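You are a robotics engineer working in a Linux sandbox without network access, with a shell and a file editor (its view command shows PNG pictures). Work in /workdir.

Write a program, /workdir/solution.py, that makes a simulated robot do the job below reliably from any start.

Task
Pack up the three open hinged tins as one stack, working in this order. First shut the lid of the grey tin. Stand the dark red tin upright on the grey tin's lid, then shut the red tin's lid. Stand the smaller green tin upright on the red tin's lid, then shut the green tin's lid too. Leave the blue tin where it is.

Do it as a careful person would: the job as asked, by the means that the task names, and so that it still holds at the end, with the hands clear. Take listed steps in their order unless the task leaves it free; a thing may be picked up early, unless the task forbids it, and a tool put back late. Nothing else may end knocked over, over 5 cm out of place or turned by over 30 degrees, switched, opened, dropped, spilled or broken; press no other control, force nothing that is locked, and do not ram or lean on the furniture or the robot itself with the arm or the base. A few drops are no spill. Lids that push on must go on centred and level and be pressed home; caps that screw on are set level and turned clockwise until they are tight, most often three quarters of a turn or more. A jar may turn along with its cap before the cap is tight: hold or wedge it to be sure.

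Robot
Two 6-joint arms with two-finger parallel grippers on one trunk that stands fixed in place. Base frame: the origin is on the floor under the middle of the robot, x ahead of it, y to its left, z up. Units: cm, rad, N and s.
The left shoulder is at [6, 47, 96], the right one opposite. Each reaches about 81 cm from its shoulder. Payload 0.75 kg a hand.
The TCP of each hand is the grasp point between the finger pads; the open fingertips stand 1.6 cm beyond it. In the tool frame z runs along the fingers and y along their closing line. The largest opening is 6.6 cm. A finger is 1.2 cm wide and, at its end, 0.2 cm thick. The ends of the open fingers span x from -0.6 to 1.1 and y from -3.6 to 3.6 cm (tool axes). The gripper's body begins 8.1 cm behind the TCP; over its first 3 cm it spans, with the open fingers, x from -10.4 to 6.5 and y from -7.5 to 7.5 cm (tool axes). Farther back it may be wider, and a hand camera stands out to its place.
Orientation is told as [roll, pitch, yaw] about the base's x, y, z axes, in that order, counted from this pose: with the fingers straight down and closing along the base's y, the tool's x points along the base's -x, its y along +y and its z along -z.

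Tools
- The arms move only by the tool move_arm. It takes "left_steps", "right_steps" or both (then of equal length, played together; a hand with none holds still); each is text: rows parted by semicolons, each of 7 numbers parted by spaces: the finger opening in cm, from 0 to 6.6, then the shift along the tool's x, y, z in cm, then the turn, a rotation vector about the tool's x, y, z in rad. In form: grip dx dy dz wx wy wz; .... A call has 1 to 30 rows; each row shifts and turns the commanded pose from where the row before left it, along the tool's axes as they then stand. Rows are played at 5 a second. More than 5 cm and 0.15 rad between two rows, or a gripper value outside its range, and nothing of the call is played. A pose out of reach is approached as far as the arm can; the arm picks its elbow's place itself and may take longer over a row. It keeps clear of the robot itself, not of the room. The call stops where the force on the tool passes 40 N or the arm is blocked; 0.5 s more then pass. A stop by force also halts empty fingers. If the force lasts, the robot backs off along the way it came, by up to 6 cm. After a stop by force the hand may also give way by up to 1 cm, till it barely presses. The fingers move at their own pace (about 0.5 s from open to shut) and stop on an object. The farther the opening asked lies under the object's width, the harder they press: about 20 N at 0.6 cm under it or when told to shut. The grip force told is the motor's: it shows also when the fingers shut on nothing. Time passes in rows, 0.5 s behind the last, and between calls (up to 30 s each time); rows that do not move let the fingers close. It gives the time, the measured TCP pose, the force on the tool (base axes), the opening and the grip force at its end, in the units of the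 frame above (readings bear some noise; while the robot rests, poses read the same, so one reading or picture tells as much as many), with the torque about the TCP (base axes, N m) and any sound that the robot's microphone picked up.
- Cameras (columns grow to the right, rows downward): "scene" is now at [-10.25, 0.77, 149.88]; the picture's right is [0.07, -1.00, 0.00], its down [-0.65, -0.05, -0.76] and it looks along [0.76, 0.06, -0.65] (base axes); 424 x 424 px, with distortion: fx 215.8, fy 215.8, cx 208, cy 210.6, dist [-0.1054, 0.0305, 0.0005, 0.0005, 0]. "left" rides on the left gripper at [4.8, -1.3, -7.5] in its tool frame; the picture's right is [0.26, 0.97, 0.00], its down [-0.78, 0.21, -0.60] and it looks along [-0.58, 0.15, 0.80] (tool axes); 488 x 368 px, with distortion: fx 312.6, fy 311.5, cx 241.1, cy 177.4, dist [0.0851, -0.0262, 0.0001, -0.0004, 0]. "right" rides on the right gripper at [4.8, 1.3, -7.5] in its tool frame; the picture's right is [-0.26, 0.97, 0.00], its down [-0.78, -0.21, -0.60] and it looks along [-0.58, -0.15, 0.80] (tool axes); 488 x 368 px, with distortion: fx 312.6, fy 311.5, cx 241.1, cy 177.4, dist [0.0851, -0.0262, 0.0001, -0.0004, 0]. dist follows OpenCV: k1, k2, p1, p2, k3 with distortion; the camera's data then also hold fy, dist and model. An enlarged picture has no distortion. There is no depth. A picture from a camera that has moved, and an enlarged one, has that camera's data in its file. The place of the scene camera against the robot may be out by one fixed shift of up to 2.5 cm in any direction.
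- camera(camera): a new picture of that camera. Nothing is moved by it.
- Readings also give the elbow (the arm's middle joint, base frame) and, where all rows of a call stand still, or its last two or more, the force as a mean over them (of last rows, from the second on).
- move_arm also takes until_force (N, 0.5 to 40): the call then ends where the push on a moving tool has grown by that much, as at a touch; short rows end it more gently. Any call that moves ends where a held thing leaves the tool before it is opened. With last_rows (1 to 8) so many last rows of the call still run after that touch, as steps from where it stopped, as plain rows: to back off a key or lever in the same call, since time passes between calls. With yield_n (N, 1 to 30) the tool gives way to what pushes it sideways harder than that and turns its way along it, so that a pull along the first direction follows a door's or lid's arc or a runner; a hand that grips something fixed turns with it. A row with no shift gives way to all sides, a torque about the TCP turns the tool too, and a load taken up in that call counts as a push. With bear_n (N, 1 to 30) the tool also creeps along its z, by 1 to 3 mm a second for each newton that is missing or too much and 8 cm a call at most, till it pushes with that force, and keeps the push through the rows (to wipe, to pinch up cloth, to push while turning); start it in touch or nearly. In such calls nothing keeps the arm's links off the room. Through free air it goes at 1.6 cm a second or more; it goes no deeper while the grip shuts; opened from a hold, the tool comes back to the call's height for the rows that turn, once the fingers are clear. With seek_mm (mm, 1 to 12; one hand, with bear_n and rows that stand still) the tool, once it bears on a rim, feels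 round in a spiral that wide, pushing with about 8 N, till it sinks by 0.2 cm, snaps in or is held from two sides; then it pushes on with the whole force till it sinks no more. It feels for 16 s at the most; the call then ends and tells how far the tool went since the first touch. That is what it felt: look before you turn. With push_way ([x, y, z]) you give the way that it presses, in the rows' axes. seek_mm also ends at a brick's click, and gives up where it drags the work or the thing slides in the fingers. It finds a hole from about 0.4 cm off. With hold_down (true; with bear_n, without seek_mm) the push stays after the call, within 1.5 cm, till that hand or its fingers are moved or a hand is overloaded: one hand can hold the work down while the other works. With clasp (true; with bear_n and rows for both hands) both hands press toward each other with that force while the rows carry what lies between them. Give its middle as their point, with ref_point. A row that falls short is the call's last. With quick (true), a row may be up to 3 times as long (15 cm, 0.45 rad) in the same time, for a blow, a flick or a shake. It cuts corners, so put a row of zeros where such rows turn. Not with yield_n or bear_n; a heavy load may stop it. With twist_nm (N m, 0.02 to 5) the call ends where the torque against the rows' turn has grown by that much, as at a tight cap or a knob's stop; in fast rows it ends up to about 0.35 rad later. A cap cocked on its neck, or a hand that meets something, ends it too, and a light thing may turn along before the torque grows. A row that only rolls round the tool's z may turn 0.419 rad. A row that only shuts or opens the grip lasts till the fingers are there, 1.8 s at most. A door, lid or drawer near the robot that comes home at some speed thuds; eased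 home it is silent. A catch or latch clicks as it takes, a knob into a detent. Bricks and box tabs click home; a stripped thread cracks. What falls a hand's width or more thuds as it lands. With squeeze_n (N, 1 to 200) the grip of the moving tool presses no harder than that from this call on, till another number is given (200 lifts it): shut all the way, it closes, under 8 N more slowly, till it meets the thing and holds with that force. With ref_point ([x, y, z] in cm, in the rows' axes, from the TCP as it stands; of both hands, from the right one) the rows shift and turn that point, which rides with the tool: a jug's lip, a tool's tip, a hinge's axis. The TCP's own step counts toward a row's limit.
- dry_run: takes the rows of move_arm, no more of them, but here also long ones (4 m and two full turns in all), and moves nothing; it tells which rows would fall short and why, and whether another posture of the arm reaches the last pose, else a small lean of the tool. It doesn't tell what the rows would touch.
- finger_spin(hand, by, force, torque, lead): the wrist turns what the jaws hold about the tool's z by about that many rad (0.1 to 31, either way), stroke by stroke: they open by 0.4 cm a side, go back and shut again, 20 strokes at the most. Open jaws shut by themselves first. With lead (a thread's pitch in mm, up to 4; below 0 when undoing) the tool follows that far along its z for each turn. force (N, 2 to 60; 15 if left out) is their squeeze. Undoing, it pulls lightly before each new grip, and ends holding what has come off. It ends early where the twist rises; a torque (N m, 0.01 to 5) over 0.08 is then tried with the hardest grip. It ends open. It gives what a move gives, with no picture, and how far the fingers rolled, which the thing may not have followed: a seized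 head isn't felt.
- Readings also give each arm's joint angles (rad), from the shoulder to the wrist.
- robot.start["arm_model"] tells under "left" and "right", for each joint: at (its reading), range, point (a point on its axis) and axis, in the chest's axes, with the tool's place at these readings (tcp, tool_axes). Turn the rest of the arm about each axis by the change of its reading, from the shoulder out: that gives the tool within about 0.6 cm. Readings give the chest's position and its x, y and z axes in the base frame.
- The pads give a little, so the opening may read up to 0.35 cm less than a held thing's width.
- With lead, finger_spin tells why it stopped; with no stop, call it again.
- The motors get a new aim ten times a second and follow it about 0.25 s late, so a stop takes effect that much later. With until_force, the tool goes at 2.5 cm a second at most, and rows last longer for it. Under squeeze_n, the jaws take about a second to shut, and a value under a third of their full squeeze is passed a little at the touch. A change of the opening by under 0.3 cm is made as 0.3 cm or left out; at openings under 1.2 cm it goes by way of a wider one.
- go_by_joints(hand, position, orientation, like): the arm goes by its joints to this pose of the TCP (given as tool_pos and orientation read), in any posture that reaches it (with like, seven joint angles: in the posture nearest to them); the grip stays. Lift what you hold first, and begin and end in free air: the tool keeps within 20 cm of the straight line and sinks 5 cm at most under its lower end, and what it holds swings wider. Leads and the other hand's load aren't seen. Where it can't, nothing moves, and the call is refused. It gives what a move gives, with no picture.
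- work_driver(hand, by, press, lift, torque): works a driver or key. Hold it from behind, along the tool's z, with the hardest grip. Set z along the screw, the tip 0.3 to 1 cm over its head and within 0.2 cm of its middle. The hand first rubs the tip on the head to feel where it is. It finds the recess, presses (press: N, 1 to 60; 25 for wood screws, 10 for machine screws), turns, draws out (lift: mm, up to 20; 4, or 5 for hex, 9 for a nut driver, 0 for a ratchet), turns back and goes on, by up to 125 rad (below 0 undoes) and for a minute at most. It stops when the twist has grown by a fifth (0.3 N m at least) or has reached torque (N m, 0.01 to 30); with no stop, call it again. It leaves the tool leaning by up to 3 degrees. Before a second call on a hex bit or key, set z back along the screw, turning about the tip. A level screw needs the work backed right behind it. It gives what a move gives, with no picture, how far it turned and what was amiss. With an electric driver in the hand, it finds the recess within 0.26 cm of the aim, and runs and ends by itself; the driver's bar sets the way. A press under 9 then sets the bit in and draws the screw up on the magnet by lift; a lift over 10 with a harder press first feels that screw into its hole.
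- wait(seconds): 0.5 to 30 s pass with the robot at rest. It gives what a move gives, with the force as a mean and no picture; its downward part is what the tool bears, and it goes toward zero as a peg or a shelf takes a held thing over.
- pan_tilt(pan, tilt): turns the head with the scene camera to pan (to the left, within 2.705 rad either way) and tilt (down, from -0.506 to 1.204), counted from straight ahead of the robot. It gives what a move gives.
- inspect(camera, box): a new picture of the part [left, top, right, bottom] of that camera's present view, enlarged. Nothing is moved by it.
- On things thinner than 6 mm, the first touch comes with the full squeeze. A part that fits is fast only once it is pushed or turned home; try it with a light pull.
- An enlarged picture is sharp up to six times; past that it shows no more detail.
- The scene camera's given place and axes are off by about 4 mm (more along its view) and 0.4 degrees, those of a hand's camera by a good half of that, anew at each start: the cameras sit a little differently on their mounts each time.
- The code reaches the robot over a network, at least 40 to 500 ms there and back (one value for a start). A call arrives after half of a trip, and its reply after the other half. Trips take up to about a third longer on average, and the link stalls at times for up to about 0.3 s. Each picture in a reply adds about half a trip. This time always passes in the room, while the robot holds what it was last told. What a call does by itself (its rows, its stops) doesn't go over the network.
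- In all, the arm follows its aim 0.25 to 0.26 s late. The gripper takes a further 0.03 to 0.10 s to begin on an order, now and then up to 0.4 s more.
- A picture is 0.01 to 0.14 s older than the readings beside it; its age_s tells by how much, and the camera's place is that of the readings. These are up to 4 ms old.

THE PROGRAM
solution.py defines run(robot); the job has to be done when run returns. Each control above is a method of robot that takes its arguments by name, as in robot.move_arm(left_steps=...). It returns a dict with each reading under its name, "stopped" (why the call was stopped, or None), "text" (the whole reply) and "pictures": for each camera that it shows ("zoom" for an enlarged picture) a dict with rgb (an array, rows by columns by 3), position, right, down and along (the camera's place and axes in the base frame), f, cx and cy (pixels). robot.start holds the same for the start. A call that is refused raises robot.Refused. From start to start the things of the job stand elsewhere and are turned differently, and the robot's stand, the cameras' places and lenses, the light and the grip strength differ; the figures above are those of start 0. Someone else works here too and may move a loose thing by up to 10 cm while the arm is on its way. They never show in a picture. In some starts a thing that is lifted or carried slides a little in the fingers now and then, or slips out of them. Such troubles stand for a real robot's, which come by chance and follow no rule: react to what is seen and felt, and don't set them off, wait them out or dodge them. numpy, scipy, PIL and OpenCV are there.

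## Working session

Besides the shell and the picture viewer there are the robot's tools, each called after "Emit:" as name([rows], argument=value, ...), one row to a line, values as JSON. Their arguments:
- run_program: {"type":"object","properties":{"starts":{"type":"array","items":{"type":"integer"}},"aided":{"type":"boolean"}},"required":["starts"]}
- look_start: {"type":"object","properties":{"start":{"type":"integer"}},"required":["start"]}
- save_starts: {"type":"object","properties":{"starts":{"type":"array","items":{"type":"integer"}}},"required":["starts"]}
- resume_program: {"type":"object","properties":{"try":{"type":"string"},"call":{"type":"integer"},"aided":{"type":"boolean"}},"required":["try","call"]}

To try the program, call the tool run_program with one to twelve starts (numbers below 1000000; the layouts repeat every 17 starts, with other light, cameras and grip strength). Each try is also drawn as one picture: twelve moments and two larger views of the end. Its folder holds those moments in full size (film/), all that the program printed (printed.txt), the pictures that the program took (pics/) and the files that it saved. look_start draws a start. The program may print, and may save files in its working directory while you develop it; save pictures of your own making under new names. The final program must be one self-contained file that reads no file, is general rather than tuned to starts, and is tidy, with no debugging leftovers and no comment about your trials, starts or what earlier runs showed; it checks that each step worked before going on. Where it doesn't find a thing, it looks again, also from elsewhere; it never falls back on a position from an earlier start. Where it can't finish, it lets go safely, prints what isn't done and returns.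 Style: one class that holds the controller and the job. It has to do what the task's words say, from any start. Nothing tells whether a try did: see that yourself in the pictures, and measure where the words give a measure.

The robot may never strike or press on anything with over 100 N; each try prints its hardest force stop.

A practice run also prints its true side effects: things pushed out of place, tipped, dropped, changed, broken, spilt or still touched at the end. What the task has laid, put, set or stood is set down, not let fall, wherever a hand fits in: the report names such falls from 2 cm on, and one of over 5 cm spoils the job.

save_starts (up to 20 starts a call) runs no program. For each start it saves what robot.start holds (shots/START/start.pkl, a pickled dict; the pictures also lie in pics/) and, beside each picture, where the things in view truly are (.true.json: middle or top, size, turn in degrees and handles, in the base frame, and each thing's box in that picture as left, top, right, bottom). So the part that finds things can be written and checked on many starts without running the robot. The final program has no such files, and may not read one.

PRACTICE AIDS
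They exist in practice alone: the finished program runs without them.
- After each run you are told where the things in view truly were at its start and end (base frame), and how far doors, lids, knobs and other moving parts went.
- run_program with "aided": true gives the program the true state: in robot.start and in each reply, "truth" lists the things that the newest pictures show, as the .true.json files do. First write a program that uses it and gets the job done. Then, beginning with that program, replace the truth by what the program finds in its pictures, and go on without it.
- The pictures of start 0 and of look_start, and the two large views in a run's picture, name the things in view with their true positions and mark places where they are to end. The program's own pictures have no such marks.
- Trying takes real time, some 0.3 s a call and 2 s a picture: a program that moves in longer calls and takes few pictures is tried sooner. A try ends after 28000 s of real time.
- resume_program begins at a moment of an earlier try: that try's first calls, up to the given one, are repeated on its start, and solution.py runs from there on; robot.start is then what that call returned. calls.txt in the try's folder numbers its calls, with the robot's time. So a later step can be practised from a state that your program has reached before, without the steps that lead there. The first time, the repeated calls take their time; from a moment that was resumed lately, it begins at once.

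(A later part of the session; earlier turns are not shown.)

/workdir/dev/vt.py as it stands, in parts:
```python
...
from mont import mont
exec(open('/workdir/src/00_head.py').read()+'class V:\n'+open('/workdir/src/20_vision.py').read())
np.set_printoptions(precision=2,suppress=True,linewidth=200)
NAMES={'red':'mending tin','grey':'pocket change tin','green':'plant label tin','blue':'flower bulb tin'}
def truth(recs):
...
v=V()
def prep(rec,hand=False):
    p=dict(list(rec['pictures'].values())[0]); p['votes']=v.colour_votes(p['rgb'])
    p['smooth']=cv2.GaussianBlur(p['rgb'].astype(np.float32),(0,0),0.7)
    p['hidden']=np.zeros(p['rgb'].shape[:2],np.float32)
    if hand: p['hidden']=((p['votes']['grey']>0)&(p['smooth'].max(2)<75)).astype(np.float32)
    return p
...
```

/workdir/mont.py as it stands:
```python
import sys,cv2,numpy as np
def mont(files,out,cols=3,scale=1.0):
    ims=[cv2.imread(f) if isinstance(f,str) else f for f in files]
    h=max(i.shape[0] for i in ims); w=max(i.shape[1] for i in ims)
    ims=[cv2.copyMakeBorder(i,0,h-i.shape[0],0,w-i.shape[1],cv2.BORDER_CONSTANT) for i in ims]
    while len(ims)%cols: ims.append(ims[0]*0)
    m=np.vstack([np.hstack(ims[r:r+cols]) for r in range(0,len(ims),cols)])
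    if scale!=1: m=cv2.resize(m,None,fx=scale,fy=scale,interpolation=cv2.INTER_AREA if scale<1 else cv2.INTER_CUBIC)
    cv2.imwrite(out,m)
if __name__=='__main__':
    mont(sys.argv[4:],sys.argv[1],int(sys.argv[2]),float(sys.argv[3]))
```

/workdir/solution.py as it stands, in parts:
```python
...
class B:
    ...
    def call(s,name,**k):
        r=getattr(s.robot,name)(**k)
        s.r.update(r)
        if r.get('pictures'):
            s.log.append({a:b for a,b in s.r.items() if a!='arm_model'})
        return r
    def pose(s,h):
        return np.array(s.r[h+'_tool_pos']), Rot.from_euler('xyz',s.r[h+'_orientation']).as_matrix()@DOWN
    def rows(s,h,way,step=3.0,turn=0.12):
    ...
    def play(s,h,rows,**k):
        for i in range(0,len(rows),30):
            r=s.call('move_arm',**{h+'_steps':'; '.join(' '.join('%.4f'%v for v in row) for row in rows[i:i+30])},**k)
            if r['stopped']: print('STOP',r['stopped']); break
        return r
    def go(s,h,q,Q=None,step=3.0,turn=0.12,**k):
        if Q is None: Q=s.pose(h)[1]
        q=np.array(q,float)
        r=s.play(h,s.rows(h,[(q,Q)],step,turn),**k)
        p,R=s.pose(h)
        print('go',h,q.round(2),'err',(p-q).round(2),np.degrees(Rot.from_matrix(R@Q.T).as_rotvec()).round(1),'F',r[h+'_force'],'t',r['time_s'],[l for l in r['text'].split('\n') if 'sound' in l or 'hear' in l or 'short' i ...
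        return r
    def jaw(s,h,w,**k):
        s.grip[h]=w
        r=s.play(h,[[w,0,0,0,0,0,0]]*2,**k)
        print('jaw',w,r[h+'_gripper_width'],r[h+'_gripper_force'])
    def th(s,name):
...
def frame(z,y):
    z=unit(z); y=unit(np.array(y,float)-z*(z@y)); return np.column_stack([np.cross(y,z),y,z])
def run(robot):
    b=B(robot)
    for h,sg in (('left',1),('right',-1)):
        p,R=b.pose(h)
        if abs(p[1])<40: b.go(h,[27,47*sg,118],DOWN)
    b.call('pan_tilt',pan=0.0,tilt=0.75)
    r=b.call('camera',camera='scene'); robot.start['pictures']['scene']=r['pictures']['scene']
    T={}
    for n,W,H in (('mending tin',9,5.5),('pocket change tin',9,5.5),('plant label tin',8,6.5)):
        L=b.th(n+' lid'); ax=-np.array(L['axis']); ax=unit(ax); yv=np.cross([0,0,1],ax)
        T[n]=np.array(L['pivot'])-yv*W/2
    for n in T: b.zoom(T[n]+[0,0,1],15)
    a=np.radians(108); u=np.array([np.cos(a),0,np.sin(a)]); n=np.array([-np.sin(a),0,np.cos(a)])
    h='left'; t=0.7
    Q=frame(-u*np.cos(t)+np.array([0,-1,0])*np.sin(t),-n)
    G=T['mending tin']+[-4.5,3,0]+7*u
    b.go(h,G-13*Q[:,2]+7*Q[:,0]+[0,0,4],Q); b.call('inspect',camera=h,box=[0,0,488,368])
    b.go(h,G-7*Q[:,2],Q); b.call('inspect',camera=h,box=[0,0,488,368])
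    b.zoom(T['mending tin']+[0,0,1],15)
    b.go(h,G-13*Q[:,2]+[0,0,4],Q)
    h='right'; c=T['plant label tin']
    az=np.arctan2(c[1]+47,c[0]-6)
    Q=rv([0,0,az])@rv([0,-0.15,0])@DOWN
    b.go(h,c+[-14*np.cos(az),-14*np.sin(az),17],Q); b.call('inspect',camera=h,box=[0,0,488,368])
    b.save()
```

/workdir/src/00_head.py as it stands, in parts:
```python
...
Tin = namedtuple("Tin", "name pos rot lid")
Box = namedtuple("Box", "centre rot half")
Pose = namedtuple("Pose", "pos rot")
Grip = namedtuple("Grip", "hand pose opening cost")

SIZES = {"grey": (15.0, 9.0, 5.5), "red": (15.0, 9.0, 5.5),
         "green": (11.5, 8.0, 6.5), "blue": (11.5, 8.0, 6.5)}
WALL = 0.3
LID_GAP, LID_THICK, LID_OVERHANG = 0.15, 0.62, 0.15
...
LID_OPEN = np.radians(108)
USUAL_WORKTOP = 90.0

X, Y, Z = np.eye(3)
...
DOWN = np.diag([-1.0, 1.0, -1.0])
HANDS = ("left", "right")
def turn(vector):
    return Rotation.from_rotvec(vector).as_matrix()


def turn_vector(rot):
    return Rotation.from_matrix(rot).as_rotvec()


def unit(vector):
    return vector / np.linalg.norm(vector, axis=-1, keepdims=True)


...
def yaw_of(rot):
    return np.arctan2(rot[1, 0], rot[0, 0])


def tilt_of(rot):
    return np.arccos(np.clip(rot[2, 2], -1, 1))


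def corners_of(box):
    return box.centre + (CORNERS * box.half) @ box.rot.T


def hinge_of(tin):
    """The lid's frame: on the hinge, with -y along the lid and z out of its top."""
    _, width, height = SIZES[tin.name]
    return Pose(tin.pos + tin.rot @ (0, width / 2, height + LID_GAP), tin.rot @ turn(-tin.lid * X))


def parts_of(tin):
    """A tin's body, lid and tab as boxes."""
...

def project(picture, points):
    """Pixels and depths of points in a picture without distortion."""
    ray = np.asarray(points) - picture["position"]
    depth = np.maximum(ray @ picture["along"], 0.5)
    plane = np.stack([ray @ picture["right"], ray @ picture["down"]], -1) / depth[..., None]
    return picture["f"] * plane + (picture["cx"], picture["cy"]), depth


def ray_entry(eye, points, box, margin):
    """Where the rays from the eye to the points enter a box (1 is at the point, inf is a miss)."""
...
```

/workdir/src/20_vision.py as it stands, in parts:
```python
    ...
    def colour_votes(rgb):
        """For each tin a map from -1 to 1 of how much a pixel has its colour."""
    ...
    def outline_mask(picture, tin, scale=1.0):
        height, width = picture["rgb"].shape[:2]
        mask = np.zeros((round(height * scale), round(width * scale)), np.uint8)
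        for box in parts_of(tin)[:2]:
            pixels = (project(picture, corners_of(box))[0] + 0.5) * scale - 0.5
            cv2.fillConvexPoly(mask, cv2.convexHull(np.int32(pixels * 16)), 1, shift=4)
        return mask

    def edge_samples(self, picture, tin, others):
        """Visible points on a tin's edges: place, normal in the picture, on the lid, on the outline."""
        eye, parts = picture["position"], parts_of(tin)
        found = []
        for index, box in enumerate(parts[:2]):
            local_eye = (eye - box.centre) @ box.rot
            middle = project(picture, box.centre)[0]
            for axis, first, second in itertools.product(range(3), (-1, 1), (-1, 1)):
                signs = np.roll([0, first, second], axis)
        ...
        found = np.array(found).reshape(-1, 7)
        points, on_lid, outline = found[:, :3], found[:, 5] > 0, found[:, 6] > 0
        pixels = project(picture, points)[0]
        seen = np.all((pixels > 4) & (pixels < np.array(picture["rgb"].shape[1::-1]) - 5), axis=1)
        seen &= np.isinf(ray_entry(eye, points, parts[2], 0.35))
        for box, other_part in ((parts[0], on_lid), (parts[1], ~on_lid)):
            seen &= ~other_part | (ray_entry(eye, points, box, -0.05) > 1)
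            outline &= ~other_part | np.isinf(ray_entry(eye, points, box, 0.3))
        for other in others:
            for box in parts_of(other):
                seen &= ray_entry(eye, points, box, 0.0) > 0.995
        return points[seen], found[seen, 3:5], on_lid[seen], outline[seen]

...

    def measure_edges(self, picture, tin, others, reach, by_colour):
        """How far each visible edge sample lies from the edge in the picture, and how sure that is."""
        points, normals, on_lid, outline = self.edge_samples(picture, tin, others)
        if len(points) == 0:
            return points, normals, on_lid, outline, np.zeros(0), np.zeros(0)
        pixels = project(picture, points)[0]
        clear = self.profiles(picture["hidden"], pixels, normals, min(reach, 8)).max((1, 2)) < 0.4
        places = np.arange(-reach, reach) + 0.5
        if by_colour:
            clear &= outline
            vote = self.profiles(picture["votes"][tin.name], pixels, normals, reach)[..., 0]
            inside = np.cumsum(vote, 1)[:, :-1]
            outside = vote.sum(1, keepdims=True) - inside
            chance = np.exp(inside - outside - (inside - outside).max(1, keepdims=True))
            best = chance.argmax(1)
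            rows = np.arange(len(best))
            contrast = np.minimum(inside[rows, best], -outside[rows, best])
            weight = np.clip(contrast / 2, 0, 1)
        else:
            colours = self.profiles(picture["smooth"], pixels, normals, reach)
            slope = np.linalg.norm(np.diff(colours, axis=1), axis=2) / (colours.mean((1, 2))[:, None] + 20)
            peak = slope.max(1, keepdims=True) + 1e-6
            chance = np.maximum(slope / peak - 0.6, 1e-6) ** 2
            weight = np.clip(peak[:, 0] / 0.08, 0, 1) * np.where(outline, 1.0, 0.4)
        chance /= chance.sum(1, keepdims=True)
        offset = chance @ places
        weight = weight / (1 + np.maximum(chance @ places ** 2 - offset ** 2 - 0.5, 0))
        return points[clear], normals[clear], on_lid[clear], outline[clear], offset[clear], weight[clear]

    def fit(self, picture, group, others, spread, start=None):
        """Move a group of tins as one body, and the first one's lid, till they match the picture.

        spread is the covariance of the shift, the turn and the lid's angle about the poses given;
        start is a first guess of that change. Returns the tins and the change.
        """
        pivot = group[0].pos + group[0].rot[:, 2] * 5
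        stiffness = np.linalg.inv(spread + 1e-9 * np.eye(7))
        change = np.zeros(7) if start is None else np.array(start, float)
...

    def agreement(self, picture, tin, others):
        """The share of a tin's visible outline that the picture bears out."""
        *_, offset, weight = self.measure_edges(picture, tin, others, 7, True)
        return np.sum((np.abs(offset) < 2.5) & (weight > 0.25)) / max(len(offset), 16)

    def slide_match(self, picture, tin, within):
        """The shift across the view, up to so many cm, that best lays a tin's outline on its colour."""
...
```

View /workdir/pics/m.png

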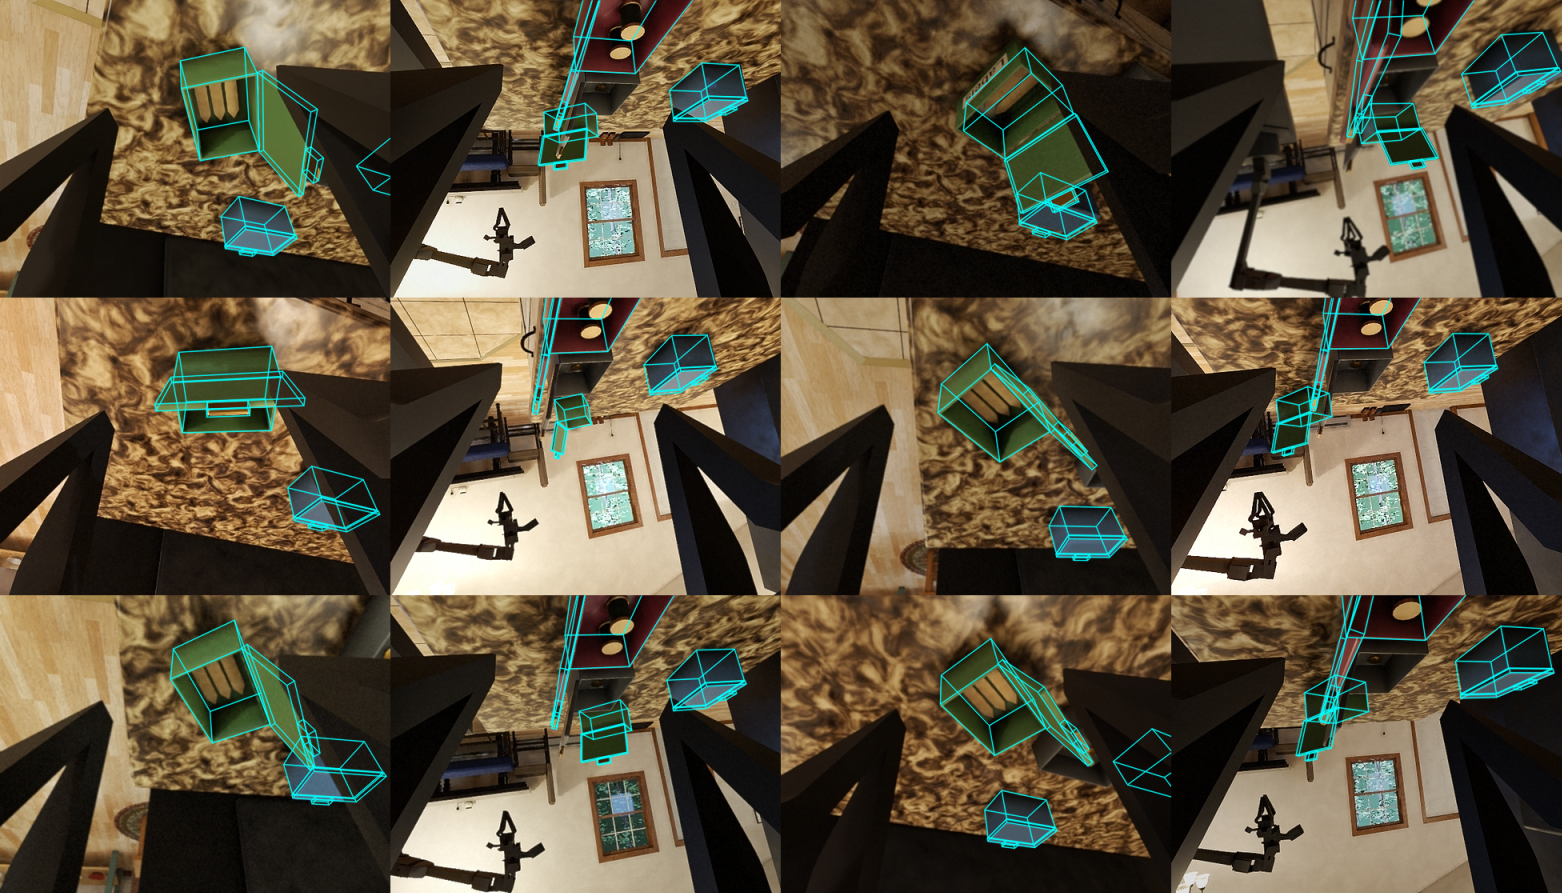

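```bash
cd /workdir; cat > dev/t5.py <<'E'
from vt import *
F={k:Tin(*t) for k,t in pickle.load(open('scenefits.pkl','rb')).items()}
RES=0.12; ORG=np.array([15.,-55.]); SH=(650,920)
def ortho(p,h,tins):
    gx,gy=np.meshgrid(np.arange(SH[0]),np.arange(SH[1]),indexing='ij')
    P=np.stack([ORG[0]+gx*RES,ORG[1]+gy*RES,np.full(SH,h)],-1)
    u,d=project(p,P); u=u.astype(np.float32)
    g=np.log(cv2.GaussianBlur(p['rgb'].astype(np.float32).mean(2),(0,0),0.8)+8)
    ok=np.ones(g.shape,np.uint8)
    for t in tins: ok[v.outline_mask(p,t)>0]=0
    ok[p['hidden']>0]=0
    o=cv2.remap(g,u[...,0],u[...,1],cv2.INTER_LINEAR); m=cv2.remap(ok,u[...,0],u[...,1],cv2.INTER_NEAREST)*(d>3)
    m=m.astype(np.float32); bl=lambda a:cv2.GaussianBlur(a*m,(0,0),14)/(cv2.GaussianBlur(m,(0,0),14)+1e-4)
    o=(o-bl(o))*m; o/=np.sqrt(bl(o*o))+0.03
    return np.clip(128+50*o,0,255).astype(np.uint8),cv2.erode(m.astype(np.uint8),np.ones((5,5)))
sift=cv2.SIFT_create(3000)
ims=[]
for f in sorted(glob.glob('/workdir/runs/005*/log.pkl')):
    L=pickle.load(open(f,'rb')); T=truth(L); line=[]
    fits=[F[f,n] for n in ('red','grey','green')]
    h=np.mean([t.pos[2] for t in fits])
    K=[];D=[]
    for i in (1,2,3):
        o,m=ortho(prep(L[i]),h,fits); k,d=sift.detectAndCompute(o,m); K+=[a.pt for a in k]; D.append(d)
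    K=np.array(K);D=np.vstack(D)
    for i,n,hd in ((7,'green','right'),(4,'red','left'),(5,'red','left')):
        t0=time.time(); p=prep(L[i],True); o,m=ortho(p,h,[]); k,d=sift.detectAndCompute(o,m); k=np.array([a.pt for a in k])
        M=cv2.BFMatcher().match(d,D); a=k[[x.queryIdx for x in M]]; b=K[[x.trainIdx for x in M]]
        near=np.linalg.norm(a-b,axis=1)*RES<12; a,b=a[near],b[near]
        w=lambda a:np.column_stack([ORG+a[:,::-1]*RES,np.full(len(a),h)])
        u=project(p,w(a))[0]; C=np.array([[p['f'],0,p['cx']],[0,p['f'],p['cy']],[0,0,1]])
        H,inl=cv2.findHomography(w(b)[:,:2],u,cv2.RANSAC,3.0); inl=inl.ravel()>0
        Rc=np.array([p['right'],p['down'],p['along']])
        ok,r,t=cv2.solvePnP(w(b)[inl],u[inl],C,None,turn_vector(Rc),-Rc@p['position'],True)
        Rn=turn(r.ravel()); pos=-Rn.T@t.ravel(); Re=Rn.T@Rc
        tcp=np.array(L[i][hd+'_tool_pos']); e=pos+Re@(tcp-p['position'])-tcp
        tf=F[f,n]; eye=L[1]['pictures']['zoom']['position']; tp=eye+(tf.pos-eye)*(h-eye[2])/(tf.pos[2]-eye[2])
        line.append(f"{hd[0]} {inl.sum():3d} {(e-(tp-T[n].pos)).round(1)} {np.degrees(turn_vector(Re)).round(1)} |")
    print(f[-10:-8],*line,round(time.time()-t0,2))
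E
cd dev; time python3 t5.py
```

```text
18 r 447 [-0.1 -0.3  0.1] [ 0.5  1.1 -2.4] | l 162 [-0.5 -0.1 -0.3] [1.6 5.3 0. ] | l 155 [-0.6 -0.2 -0.5] [ 2.   4.6 -0.5] | 0.21
19 r 286 [-0.6 -0.2  0.9] [-1.3 -1.4 -3.6] | l  81 [-0.3  0.3 -0.7] [ 3.3 -0.1 -0.3] | l  44 [-0.5  0.1 -0. ] [ 2.6 -2.3 -0.2] | 0.19
21 r 393 [ 0.  -0.2 -0.2] [ 1.3  0.8 -2.5] | l 105 [-0.2  0.9  0.7] [ 1.3 -2.4 -2.4] | l  75 [-0.3  0.8  0.6] [ 1.2 -2.7 -2.4] | 0.21
23 r 445 [-0.1  0.4  0. ] [-3.9 -3.9  2.1] | l 114 [-0.2  1.4  1.4] [-1.8 -1.6  1.5] | l  70 [-0.2  1.2  1.3] [-2.  -1.   1.8] | 0.2
24 r 427 [-0.7 -0.5  0.7] [2.5 2.8 2.6] | l 253 [-0.4 -0.2 -0.4] [ 1.4  0.9 -0.1] | l 235 [-0.3 -0.3 -0.4] [ 1.6  0.4 -0.4] | 0.21
25 r 420 [-0.7  0.1  0.3] [-0.5 -1.9 -2.2] | l 153 [ 0.1  0.3 -0.1] [1.3 0.1 0.4] | l 121 [ 0.1  0.2 -0.1] [ 1.3 -0.2  0.2] | 0.22
26 r 237 [-0.3  0.1  0. ] [0.2 1.7 1.5] | l 217 [0.2 0.3 0.8] [-3.2 -1.3  2.2] | l 154 [0.2 0.3 0.8] [-3.2 -0.6  2.3] | 0.21
27 r 399 [-0. -1. -0.] [-0.9  5.2  1.2] | l 133 [ 0.4  0.1 -1.1] [ 2.4  2.6 -2.1] | l  81 [ 0.3  0.4 -0.9] [ 3.8  0.7 -2.2] | 0.2
28 r 191 [-0.1 -0.   0.2] [ 1.  -0.7  1.3] | l 133 [-0.1  0.3  0.5] [-2.7  2.4  3.8] | l 112 [-0.2  0.3  0.5] [-2.7  2.9  3.8] | 0.23
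31 r 190 [-0.1  0.6 -0. ] [-1.2 -2.8 -3.5] | l 235 [-0.  -0.2 -0.4] [ 2.2  0.3 -2.4] | l 174 [-0.1 -0.2 -0.4] [ 2.4 -0.2 -2.6] | 0.2
32 r 603 [-0.5 -0.4  0.2] [ 1.7  0.4 -0.6] | l 242 [-0.4  0.3 -0.1] [3.3 1.2 0.4] | l 196 [-0.3  0.1 -0. ] [ 3.2  0.1 -0.2] | 0.23
33 r 342 [-0.6 -0.3  0.2] [ 1.9  1.5 -0.9] | l 156 [-0.1  0.5  1.2] [-3.7 -0.1  2.3] | l 117 [-0.2  0.4  1. ] [-3.7  0.5  3. ] | 0.22
real	0m14.705s
user	0m15.758s
sys	0m2.072s
```

```bash
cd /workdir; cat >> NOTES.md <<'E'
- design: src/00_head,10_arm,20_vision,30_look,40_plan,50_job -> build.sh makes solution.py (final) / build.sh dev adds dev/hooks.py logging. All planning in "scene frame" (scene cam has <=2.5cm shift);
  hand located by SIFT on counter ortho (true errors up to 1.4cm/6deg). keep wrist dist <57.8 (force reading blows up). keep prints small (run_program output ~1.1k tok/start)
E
python3 - <<'E'
s=open('src/00_head.py').read()
s=s.replace('''Grip = namedtuple("Grip", "hand pose opening cost")
''','''Grip = namedtuple("Grip", "hand hold opening cost")
''')
s=s.replace('''USUAL_WORKTOP = 90.0
''','''LID_SHUT = np.radians(3)
USUAL_WORKTOP = 90.0

WIDE_OPEN = 6.6
STANDOFF = 7.0
HOVER = 2.8
''')
s=s.replace('''def corners_of(box):''','''def chain(first, second):
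    """A pose given in the frame of another, as seen from outside. Both may be stacks of poses."""
    return Pose(first.pos + (first.rot @ second.pos[..., None])[..., 0], first.rot @ second.rot)


def inverse(pose):
    rot = np.swapaxes(pose.rot, -1, -2)
    return Pose(-(rot @ pose.pos[..., None])[..., 0], rot)


def stacked(poses):
    return Pose(np.array([pose.pos for pose in poses]), np.array([pose.rot for pose in poses]))


def backed_off(pose, distance):
    return Pose(pose.pos - distance * pose.rot[..., 2], pose.rot)


def raised(pose, height):
    return pose._replace(pos=pose.pos + height * Z)


def corners_of(box):''')
s=s.replace('''def project(picture, points):''','''def hollow_parts_of(tin):
    """A tin's floor, walls, lid and tab as boxes."""
    body, lid, tab = parts_of(tin)
    plates = []
    for side in (-Z, X, -X, Y, -Y):
        plates.append(Box(body.centre + body.rot @ (side * (body.half - WALL / 2)), body.rot,
                          np.where(side == 0, body.half, WALL / 2)))
    return plates + [lid, tab]


def top_of(tin):
    """The height of a shut tin's lid."""
    return tin.pos[2] + SIZES[tin.name][2] + LID_GAP + LID_THICK


def clearance(centres, radii, boxes):
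    """The least gap between a set of spheres and the boxes, for each set in a stack."""
    least = np.full(centres.shape[:-2], np.inf)
    for box in boxes:
        outside = np.maximum(np.abs((centres - box.centre) @ box.rot) - box.half, 0)
        least = np.minimum(least, (np.linalg.norm(outside, axis=-1) - radii).min(-1))
    return least


def project(picture, points):''')
open('src/00_head.py','w').write(s)

s=open('src/20_vision.py').read()
a=s.index('    def fit(self'); b=s.index('    def agreement')
s=s[:a]+'''    def fit(self, picture, guess, spread, shift=(0, 0, 0)):
        """Move a tin and its lid till they match the picture.

        spread is the covariance of the foot's shift, the turn and the lid's angle about the guess;
        shift is where to begin.
        """
        stiffness = np.linalg.inv(spread + 1e-9 * np.eye(7))
        change = np.r_[shift, 0.0, 0.0, 0.0, 0.0]

        def moved():
            return Tin(guess.name, guess.pos + change[:3], turn(change[3:6]) @ guess.rot, guess.lid + change[6])

        for reach, by_colour in [(reach, True) for reach in (20, 20, 12, 12, 7, 7, 5)] + [(3, False)] * 3:
            tin = moved()
            points, normals, on_lid, offsets, weights = self.measure_edges(picture, tin, reach, by_colour)
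            pixels, depth = project(picture, points)
            lean = np.sum(normals * (pixels - (picture["cx"], picture["cy"])), 1)
            pull = (picture["f"] * normals @ np.array([picture["right"], picture["down"]])
                    - lean[:, None] * picture["along"]) / depth[:, None]
            swing = np.sum(pull * np.cross(points - hinge_of(tin).pos, tin.rot[:, 0]), 1)
            rows = np.column_stack([pull, np.cross(points - tin.pos, pull), swing * on_lid])
            noise, step = 1.0 + 0.2 * reach, np.zeros(7)
            for _ in range(4):
                trust = weights / (1 + ((offsets - rows @ step) / (0.35 * reach)) ** 2) / noise ** 2
                step = np.linalg.solve(rows.T * trust @ rows + stiffness,
                                       rows.T @ (trust * offsets) - stiffness @ change)
            change += step
        return moved()

'''+s[b:]
s=s.replace("def edge_samples(self, picture, tin, others):","def edge_samples(self, picture, tin):")
s=s.replace("""        for other in others:
            for box in parts_of(other):
                seen &= ray_entry(eye, points, box, 0.0) > 0.995
""","""        for box in self.parts_but(tin.name):
            seen &= ray_entry(eye, points, box, 0.0) > 0.995
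""")
s=s.replace("def measure_edges(self, picture, tin, others, reach, by_colour):","def measure_edges(self, picture, tin, reach, by_colour):").replace("self.edge_samples(picture, tin, others)","self.edge_samples(picture, tin)")
s=s.replace("return points, normals, on_lid, outline, np.zeros(0), np.zeros(0)","return points, normals, on_lid, np.zeros(0), np.zeros(0)").replace("on_lid[clear], outline[clear], offset","on_lid[clear], offset")
s=s.replace("def agreement(self, picture, tin, others):","def agreement(self, picture, tin):").replace("self.measure_edges(picture, tin, others, 7, True)","self.measure_edges(picture, tin, 7, True)")
open('src/20_vision.py','w').write(s)
E
cat > src/10_arm.py <<'E'
class TinStacker:
    """The controller and the job.

    Everything is planned in the frame in which the scene camera sees the room. For each hand a
    shift and a twist, measured with its own camera, lead from its readings into that frame.
    A step that goes wrong raises RuntimeError; the job then looks afresh and goes on from there.
    """

    def __init__(self, robot):
        self.robot = robot
        self.state = dict(robot.start)
        self.lenses = robot.start["pictures"]
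        self.links = {}
        for hand in HANDS:
            model = robot.start["arm_model"][hand]
            joints = np.array([model["point"][1], model["point"][3], model["point"][5], model["tcp"]])
            self.links[hand] = (joints[0] + self.state["chest position"],
                                *np.linalg.norm(np.diff(joints, axis=0), axis=1))
        self.opening = dict.fromkeys(HANDS, WIDE_OPEN)
        self.shift = {hand: np.zeros(3) for hand in HANDS}
        self.twist = {hand: np.eye(3) for hand in HANDS}
        self.shifts_seen = []
        self.tins = {}
        self.worktop = None
        self.worktop_points = np.zeros((0, 2))
        self.landmarks = None
        self.head = None
        self.held = None

    # ----- the arms' geometry -----

    def joints_for(self, hand, pose):
        """Waist, upper arm and forearm angles and the wrist's roll, bend and spin for a stack of poses."""
        shoulder, upper, fore, tool = self.links[hand]
        rot = self.twist[hand].T @ pose.rot
        wrist = pose.pos - self.shift[hand] - tool * rot[..., 2] - shoulder
        far = np.linalg.norm(wrist, axis=-1)
        waist, lean = np.arctan2(wrist[..., 1], wrist[..., 0]), np.arccos(wrist[..., 2] / far)
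        upper_lean = lean - np.arccos(np.clip((upper ** 2 + far ** 2 - fore ** 2) / (2 * upper * far), -1, 1))
        fore_lean = lean + np.arccos(np.clip((fore ** 2 + far ** 2 - upper ** 2) / (2 * fore * far), -1, 1))
        local = turn(-fore_lean[..., None] * Y) @ turn(-waist[..., None] * Z) @ rot
        return np.stack([waist, upper_lean, fore_lean, np.arctan2(local[..., 1, 2], local[..., 0, 2]),
                         np.arccos(np.clip(local[..., 2, 2], -1, 1)),
                         np.arctan2(local[..., 2, 1], -local[..., 2, 0])], -1)

    def arm_at(self, hand, joints):
        """The elbow, the wrist and the tool's pose for a stack of joint angles."""
        shoulder, upper, fore, tool = self.links[hand]
        waist, upper_lean, fore_lean, roll, bend, spin = np.moveaxis(joints[..., None], -2, 0)
        forearm = turn(waist * Z) @ turn(fore_lean * Y)
        elbow = shoulder + self.shift[hand] + upper * (turn(waist * Z) @ turn(upper_lean * Y))[..., 2]
        wrist = elbow + fore * forearm[..., 2]
        rot = forearm @ turn(roll * Z) @ turn(bend * Y) @ turn(spin * Z)
        return elbow, wrist, Pose(wrist + tool * rot[..., 2], self.twist[hand] @ rot)

    def strain(self, hand, pose):
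        """How near the arm is to a limit or a singular posture: 0 is at ease, 1 is as far as plans go."""
        _, upper, fore, roll, bend, spin = np.moveaxis(self.joints_for(hand, pose), -1, 0)
        return np.maximum.reduce([(1.15 - fore + upper) / 0.5, (fore - upper - 2.2) / 0.4, (upper - 1.1) / 0.2,
                                  (bend - 1.75) / 0.3, (0.7 - bend) / 0.35, (np.abs(roll) - 1.5) / 0.6,
                                  (np.abs(spin) - 2.2) / 0.55, np.zeros_like(bend)])

    @staticmethod
    def tool_spheres(opening):
        """Spheres that fill the fingers (the first twelve) and the gripper, in the tool's frame."""
        spheres = [(0.2, side * (opening / 2 + radius - 0.2), z, radius)
                   for z, radius in ((1.0, 0.6), (-0.4, 0.8), (-1.9, 1.0), (-3.4, 1.3), (-5.0, 1.6), (-6.8, 1.9))
                   for side in (-1, 1)]
        spheres += [(x, y, -10.0, 2.0) for x in (-2.5, 0, 2.5) for y in (-5.8, -2.9, 0, 2.9, 5.8)]
        spheres += [(4.9, y, -8.8, 2.0) for y in (-1.3, 1.3)]
        spheres += [(x, y, z, 2.2) for x in (-5.5, -8.4) for y in (-2, 2) for z in (-10.3, -13.5)]
        spheres += [(0, 0, z, 3.8) for z in (-13.5, -17, -20)]
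        spheres = np.array(spheres)
        return spheres[:, :3], spheres[:, 3]

    def arm_spheres(self, hand, pose, opening):
        """Spheres that fill the tool and the forearm, for a stack of poses."""
        elbow, wrist, _ = self.arm_at(hand, self.joints_for(hand, pose))
        centres, radii = self.tool_spheres(opening)
        tool = pose.pos[..., None, :] + centres @ np.swapaxes(pose.rot, -1, -2)
        forearm = elbow[..., None, :] + np.linspace(0, 0.9, 8)[:, None] * (wrist - elbow)[..., None, :]
        return np.concatenate([tool, forearm], -2), np.r_[radii, np.full(8, 3.6)]

    def parts_but(self, name=None):
        return [box for tin in self.tins.values() if tin.name != name for box in parts_of(tin)]

    def obstacles(self, hand, but=None):
        """The worktop, the other hand and the tins as boxes."""
        other = self.hand_pose(HANDS[hand == "left"])
        return [Box((self.worktop - 10) * Z, np.eye(3), np.array([200.0, 200.0, 10.0])),
                Box(backed_off(other, 11).pos, other.rot, np.array([10.0, 8.0, 13.0]))] + self.parts_but(but)

    # ----- moving -----

    def call(self, control, **arguments):
        reply = getattr(self.robot, control)(**arguments)
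        self.state.update(reply)
        return reply

    def reading(self, hand):
        rot = Rotation.from_euler("xyz", self.state[hand + "_orientation"]).as_matrix() @ DOWN
        return Pose(np.array(self.state[hand + "_tool_pos"], float), rot)

    def hand_pose(self, hand):
        pos, rot = self.reading(hand)
        return Pose(pos + self.shift[hand], self.twist[hand] @ rot)

    def play(self, hand, rows, **options):
        for first in range(0, len(rows), 30):
            text = "; ".join(" ".join(f"{value:.4f}" for value in (self.opening[hand], *row))
                             for row in rows[first:first + 30])
            stopped = self.call("move_arm", **{hand + "_steps": text}, **options)["stopped"]
            if stopped:
                raise RuntimeError(f"the {hand} arm was stopped: {stopped}")

    def follow(self, hand, poses, pace):
        """Go through the poses at so many cm a row, easing in and out."""
        path = stacked([self.hand_pose(hand), *poses])
        shifts = np.diff(path.pos, axis=0)
        turns = turn_vector(path.rot[1:] @ np.swapaxes(path.rot[:-1], 1, 2))
        costs = np.maximum(np.linalg.norm(shifts, axis=1) / pace,
                           np.linalg.norm(turns, axis=1) / min(0.12, 0.06 * pace)) + 1e-6
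        marks = np.r_[0, np.cumsum(costs)]
        count = int(np.ceil(marks[-1])) + (marks[-1] > 1)
        speeds = np.minimum(1, 0.5 * np.minimum(np.arange(1, count + 1), np.arange(count, 0, -1)))
        rows, last = [], Pose(path.pos[0], path.rot[0])
        for mark in np.cumsum(speeds) / speeds.sum() * marks[-1]:
            leg = min(np.searchsorted(marks, mark, "right") - 1, len(costs) - 1)
            share = (mark - marks[leg]) / costs[leg]
            pose = Pose(path.pos[leg] + share * shifts[leg], turn(share * turns[leg]) @ path.rot[leg])
            rot = self.twist[hand].T @ last.rot
            rows.append([*(rot.T @ (pose.pos - last.pos)), *turn_vector(last.rot.T @ pose.rot)])
            last = pose
        self.play(hand, rows)

    def settle(self, hand, pose, within=0.25, pace=1.0):
        """Go to a pose nearby and take up what the soft joints lag behind."""
        for _ in range(3):
            now = self.hand_pose(hand)
            if (np.linalg.norm(now.pos - pose.pos) < within
                    and np.linalg.norm(turn_vector(now.rot.T @ pose.rot)) < 0.08 * within):
                return
            self.follow(hand, [pose], pace)

    def set_jaws(self, hand, opening):
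        if opening != self.opening[hand]:
            self.opening[hand] = opening
            self.play(hand, [np.zeros(6)] * 3)

    def route(self, hand, goal):
        """Poses along a way to the goal, straight in the joints or by one detour, that keeps off the tins."""
        first, last = self.joints_for(hand, self.hand_pose(hand)), self.joints_for(hand, goal)
        detours = [(first + last) / 2]
        for back, share in itertools.product((0.15, 0.3, 0.5), (0.5, 0.8, 0.2, 1.0, 0.0)):
            detours.append(first + share * (last - first) - (0, back, back / 2, 0, 0, 0))
        ways = []
        for detour in detours:
            way = self.arm_at(hand, np.r_[np.linspace(first, detour, 16), np.linspace(detour, last, 16)])[2]
            gaps = clearance(*self.arm_spheres(hand, way, self.opening[hand]), self.obstacles(hand))
            gone = np.r_[0, np.cumsum(np.linalg.norm(np.diff(way.pos, axis=0), axis=1))]
            wanted = np.minimum.reduce([np.full(32, 4.0), gaps[0] + 0.2 * gone, gaps[-1] + 0.2 * (gone[-1] - gone)])
            ways.append((min(np.min(gaps - wanted), -0.1), -len(ways), gaps.min() - min(gaps[0], gaps[-1], 1.5), way))
        _, _, spare, way = max(ways, key=lambda entry: entry[:2])
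        if spare < -0.3:
            raise RuntimeError(f"there is no free way for the {hand} arm")
        return [Pose(*pose) for pose in zip(*way)][1:]

    def travel(self, hand, goal):
        self.follow(hand, self.route(hand, goal), 3.5)

    def park(self, hand):
        """Bring a hand out of the camera's way, in front of its shoulder."""
        self.twist[hand] = np.eye(3)
        if self.shifts_seen:
            self.shift[hand] = np.median(self.shifts_seen, axis=0)
        home = Pose(self.links[hand][0] + self.shift[hand] + (22, 0, 22), DOWN)
        if np.linalg.norm(self.hand_pose(hand).pos - home.pos) > 5:
            if self.worktop is None:
                self.follow(hand, [home], 3.5)
            else:
                self.travel(hand, home)
        self.set_jaws(hand, WIDE_OPEN)

E
cat > src/30_look.py <<'E'
    # ----- finding the tins -----

    def turn_head(self, pan, tilt):
        self.call("pan_tilt", pan=pan, tilt=tilt)
        self.head = self.picture("scene")

    def picture(self, camera, box=None):
        """A picture without distortion, with its colour votes and the parts that the robot hides."""
        height, width = self.lenses[camera]["rgb"].shape[:2]
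        picture = dict(self.call("inspect", camera=camera, box=box or [0, 0, width, height])["pictures"]["zoom"])
        for key in ("position", "right", "down", "along"):
            picture[key] = np.array(picture[key], float)
        picture["smooth"] = cv2.GaussianBlur(picture["rgb"].astype(np.float32), (0, 0), 0.7)
        picture["votes"] = votes = self.colour_votes(picture["rgb"])
        arms = np.full(picture["rgb"].shape[:2], camera != "scene", np.uint8)
        for hand in HANDS if camera == "scene" else ():
            centres, radii = self.arm_spheres(hand, self.hand_pose(hand), self.state[hand + "_gripper_width"])
            for pixel, depth, radius in zip(*project(picture, centres), radii):
                if depth > 10:
                    cv2.circle(arms, np.int32(pixel).tolist(), int((radius + 1.8) * picture["f"] / depth), 1, -1)
        dull = (votes["grey"] > 0) | ((picture["smooth"].max(2) < 60) & (camera == "scene"))
        picture["hidden"] = np.float32(arms & dull & (votes["red"] < 0) & (votes["green"] < 0))
        return picture

    def close_up(self, point):
        """The scene camera's picture of the 30 cm round a point."""
        lens = self.lenses["scene"]
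        ray = point - self.head["position"]
        depth = ray @ self.head["along"]
        plane = np.array([ray @ self.head["right"], ray @ self.head["down"]]) / depth
        k1, k2 = lens.get("dist", (0, 0))[:2]
        pixel = lens["f"] * plane * (1 + k1 * (plane @ plane) + k2 * (plane @ plane) ** 2) + (lens["cx"], lens["cy"])
        half = min(15 * lens["f"] / depth, 100)
        pixel = np.clip(pixel, half, np.array(lens["rgb"].shape[1::-1]) - half - 1)
        return self.picture("scene", np.int32(np.r_[pixel - half, pixel + half]).tolist())

    @staticmethod
    def plan_view(picture, image, height, cell):
        """An image as seen from above on a level plane, and the place of each of its cells."""
        places = np.stack(np.meshgrid(np.arange(18, 95, cell), np.arange(-62, 62, cell), height, indexing="ij"), -1)
        pixels, depth = project(picture, places[:, :, 0])
        pixels = np.where(depth[..., None] > 3, pixels, -9).astype(np.float32)
        return cv2.remap(image, pixels[..., 0], pixels[..., 1], cv2.INTER_LINEAR), places[:, :, 0]

    def colour_patches(self, picture, name):
        """The middles of the patches that have a tin's colour and about its size, the likeliest first."""
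        level = (self.worktop or USUAL_WORKTOP) + 6
        colour = np.maximum(picture["votes"][name], 0) * (1 - picture["hidden"])
        colour, places = self.plan_view(picture, colour, level, 0.5)
        score = cv2.GaussianBlur(colour, (0, 0), 6) - 1.5 * cv2.blur(colour, (71, 71))
        peaks = (score == cv2.dilate(score, np.ones((25, 25)))) & (score > 0.12)
        return places[peaks][np.argsort(-score[peaks])][:3]

    def standing_spread(self, shift, swing, lid):
        """The covariance for a tin that stands upright; its height is free till the worktop's is known."""
        return np.diag([shift, shift, 0.02 if self.worktop else 5.0, 0, 0, swing, lid]) ** 2

    def recognise(self, picture, name, middle):
        """The tin, at any turn, height and lid angle, that best explains a patch, and how well it does."""
        eye, worktop = picture["position"], self.worktop or USUAL_WORKTOP
        levels = [worktop] + [top_of(tin) for tin in self.tins.values() if tin.name != name and tin.lid < 0.3]
        guesses = []
        for level, lid, yaw in itertools.product(levels, (LID_OPEN, LID_OPEN / 2, 0.0), np.radians(range(0, 360, 15))):
            centre = eye + (middle - eye) * (level + 5 - eye[2]) / (middle[2] - eye[2])
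            guess = Tin(name, centre - 5 * Z, turn(yaw * Z), lid)
            score, shift = self.slide_match(picture, guess, 8)
            sight = guess.pos + shift - eye
            guess = guess._replace(pos=eye + sight * (level - eye[2]) / sight[2])
            if level == worktop or self.support_of(guess):
                guesses.append((score, guess))
        guesses.sort(key=lambda entry: -entry[0])
        fits = [self.fit(picture, guess, self.standing_spread(4, 0.3, 0.2)) for _, guess in guesses[:10]]
        best = max(fits, key=lambda tin: self.likeness(picture, tin))
        return best, self.agreement(picture, best)

    def likeness(self, picture, tin):
        """A score for choosing between fits: outline, filled area, creases and a lid within its range."""
        *_, offset, weight = self.measure_edges(picture, tin, 3, False)
        edges = np.sum(weight * (np.abs(offset) < 1.2)) / max(len(offset), 16)
        overswing = max(-tin.lid, tin.lid - LID_OPEN, 0.05)
        return self.agreement(picture, tin) + 4 * self.slide_match(picture, tin, 0)[0] + edges - 3 * overswing

    def search(self, name):
        """Look for a tin anywhere on the worktop, turning the head if need be."""
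        before = self.tins.pop(name, None)
        for glance in (None, (0.45, 0.7), (-0.45, 0.7), (0.0, 0.75)):
            if glance:
                self.turn_head(*glance)
            for middle in self.colour_patches(self.picture("scene"), name):
                picture = self.close_up(middle)
                tin, agreement = self.recognise(picture, name, middle)
                if agreement > 0.55:
                    self.tins[name] = tin
                    return picture
        if before:
            self.tins[name] = before
        raise RuntimeError(f"the {name} tin cannot be found")

    def track(self, name, lid_play=0.05):
        """Measure a standing tin where it is expected. Tells whether it is there."""
        guess = self.tins[name]
        picture = self.close_up(guess.pos + 5 * Z)
        tin = self.fit(picture, guess, self.standing_spread(1.5, 0.15, lid_play))
        if self.agreement(picture, tin) < 0.55:
            return False
        self.tins[name] = tin
        return True

    def stays_put(self, name):
        """Whether a tin, perhaps partly hidden, still stands where it stood."""
        before = self.tins[name]
        if not self.track(name):
            return False
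        now = self.tins[name]
        return np.linalg.norm(now.pos - before.pos) < 1.0 and abs(yaw_of(before.rot.T @ now.rot)) < 0.1

    def support_of(self, tin):
        """The name of the tin on whose shut lid this one stands, or None."""
        for other in self.tins.values():
            offset = (tin.pos - other.pos) @ other.rot
            if (other.name != tin.name and abs(tin.pos[2] - top_of(other)) < 1
                    and np.all(np.abs(offset[:2]) < np.array(SIZES[other.name][:2]) / 2)):
                return other.name
        return None

    def first_survey(self):
        """Find the tins, the worktop's height and landmarks in its pattern."""
        self.turn_head(0.0, 0.75)
        pictures = [self.search(name) for name in ("red", "green", "grey")]
        try:
            pictures.append(self.search("blue"))
        except RuntimeError as trouble:
            print(trouble)
        self.worktop = float(np.median([tin.pos[2] for tin in self.tins.values()]))
        for picture, tin in zip(pictures, list(self.tins.values())):
            level = tin._replace(pos=np.r_[tin.pos[:2], self.worktop])
            self.tins[tin.name] = self.fit(picture, level, self.standing_spread(2, 0.1, 0.03), tin.pos - level.pos)
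            self.note_worktop(corners_of(parts_of(self.tins[tin.name])[0]))
        self.landmarks = [np.concatenate(part) for part in zip(*map(self.pattern_features, pictures))]

    def survey(self):
        for name in ("green", "red", "grey"):
            if not self.track(name, 0.15):
                self.search(name)
        if "blue" in self.tins:
            self.track("blue")

    def watch_held(self):
        """Measure how the carried tin hangs in the fingers."""
        name, grip = self.held
        hand = self.hand_pose(grip.hand)
        guess = self.tins[name]._replace(**chain(hand, inverse(grip.hold))._asdict())
        picture = self.close_up(guess.pos + 5 * Z)
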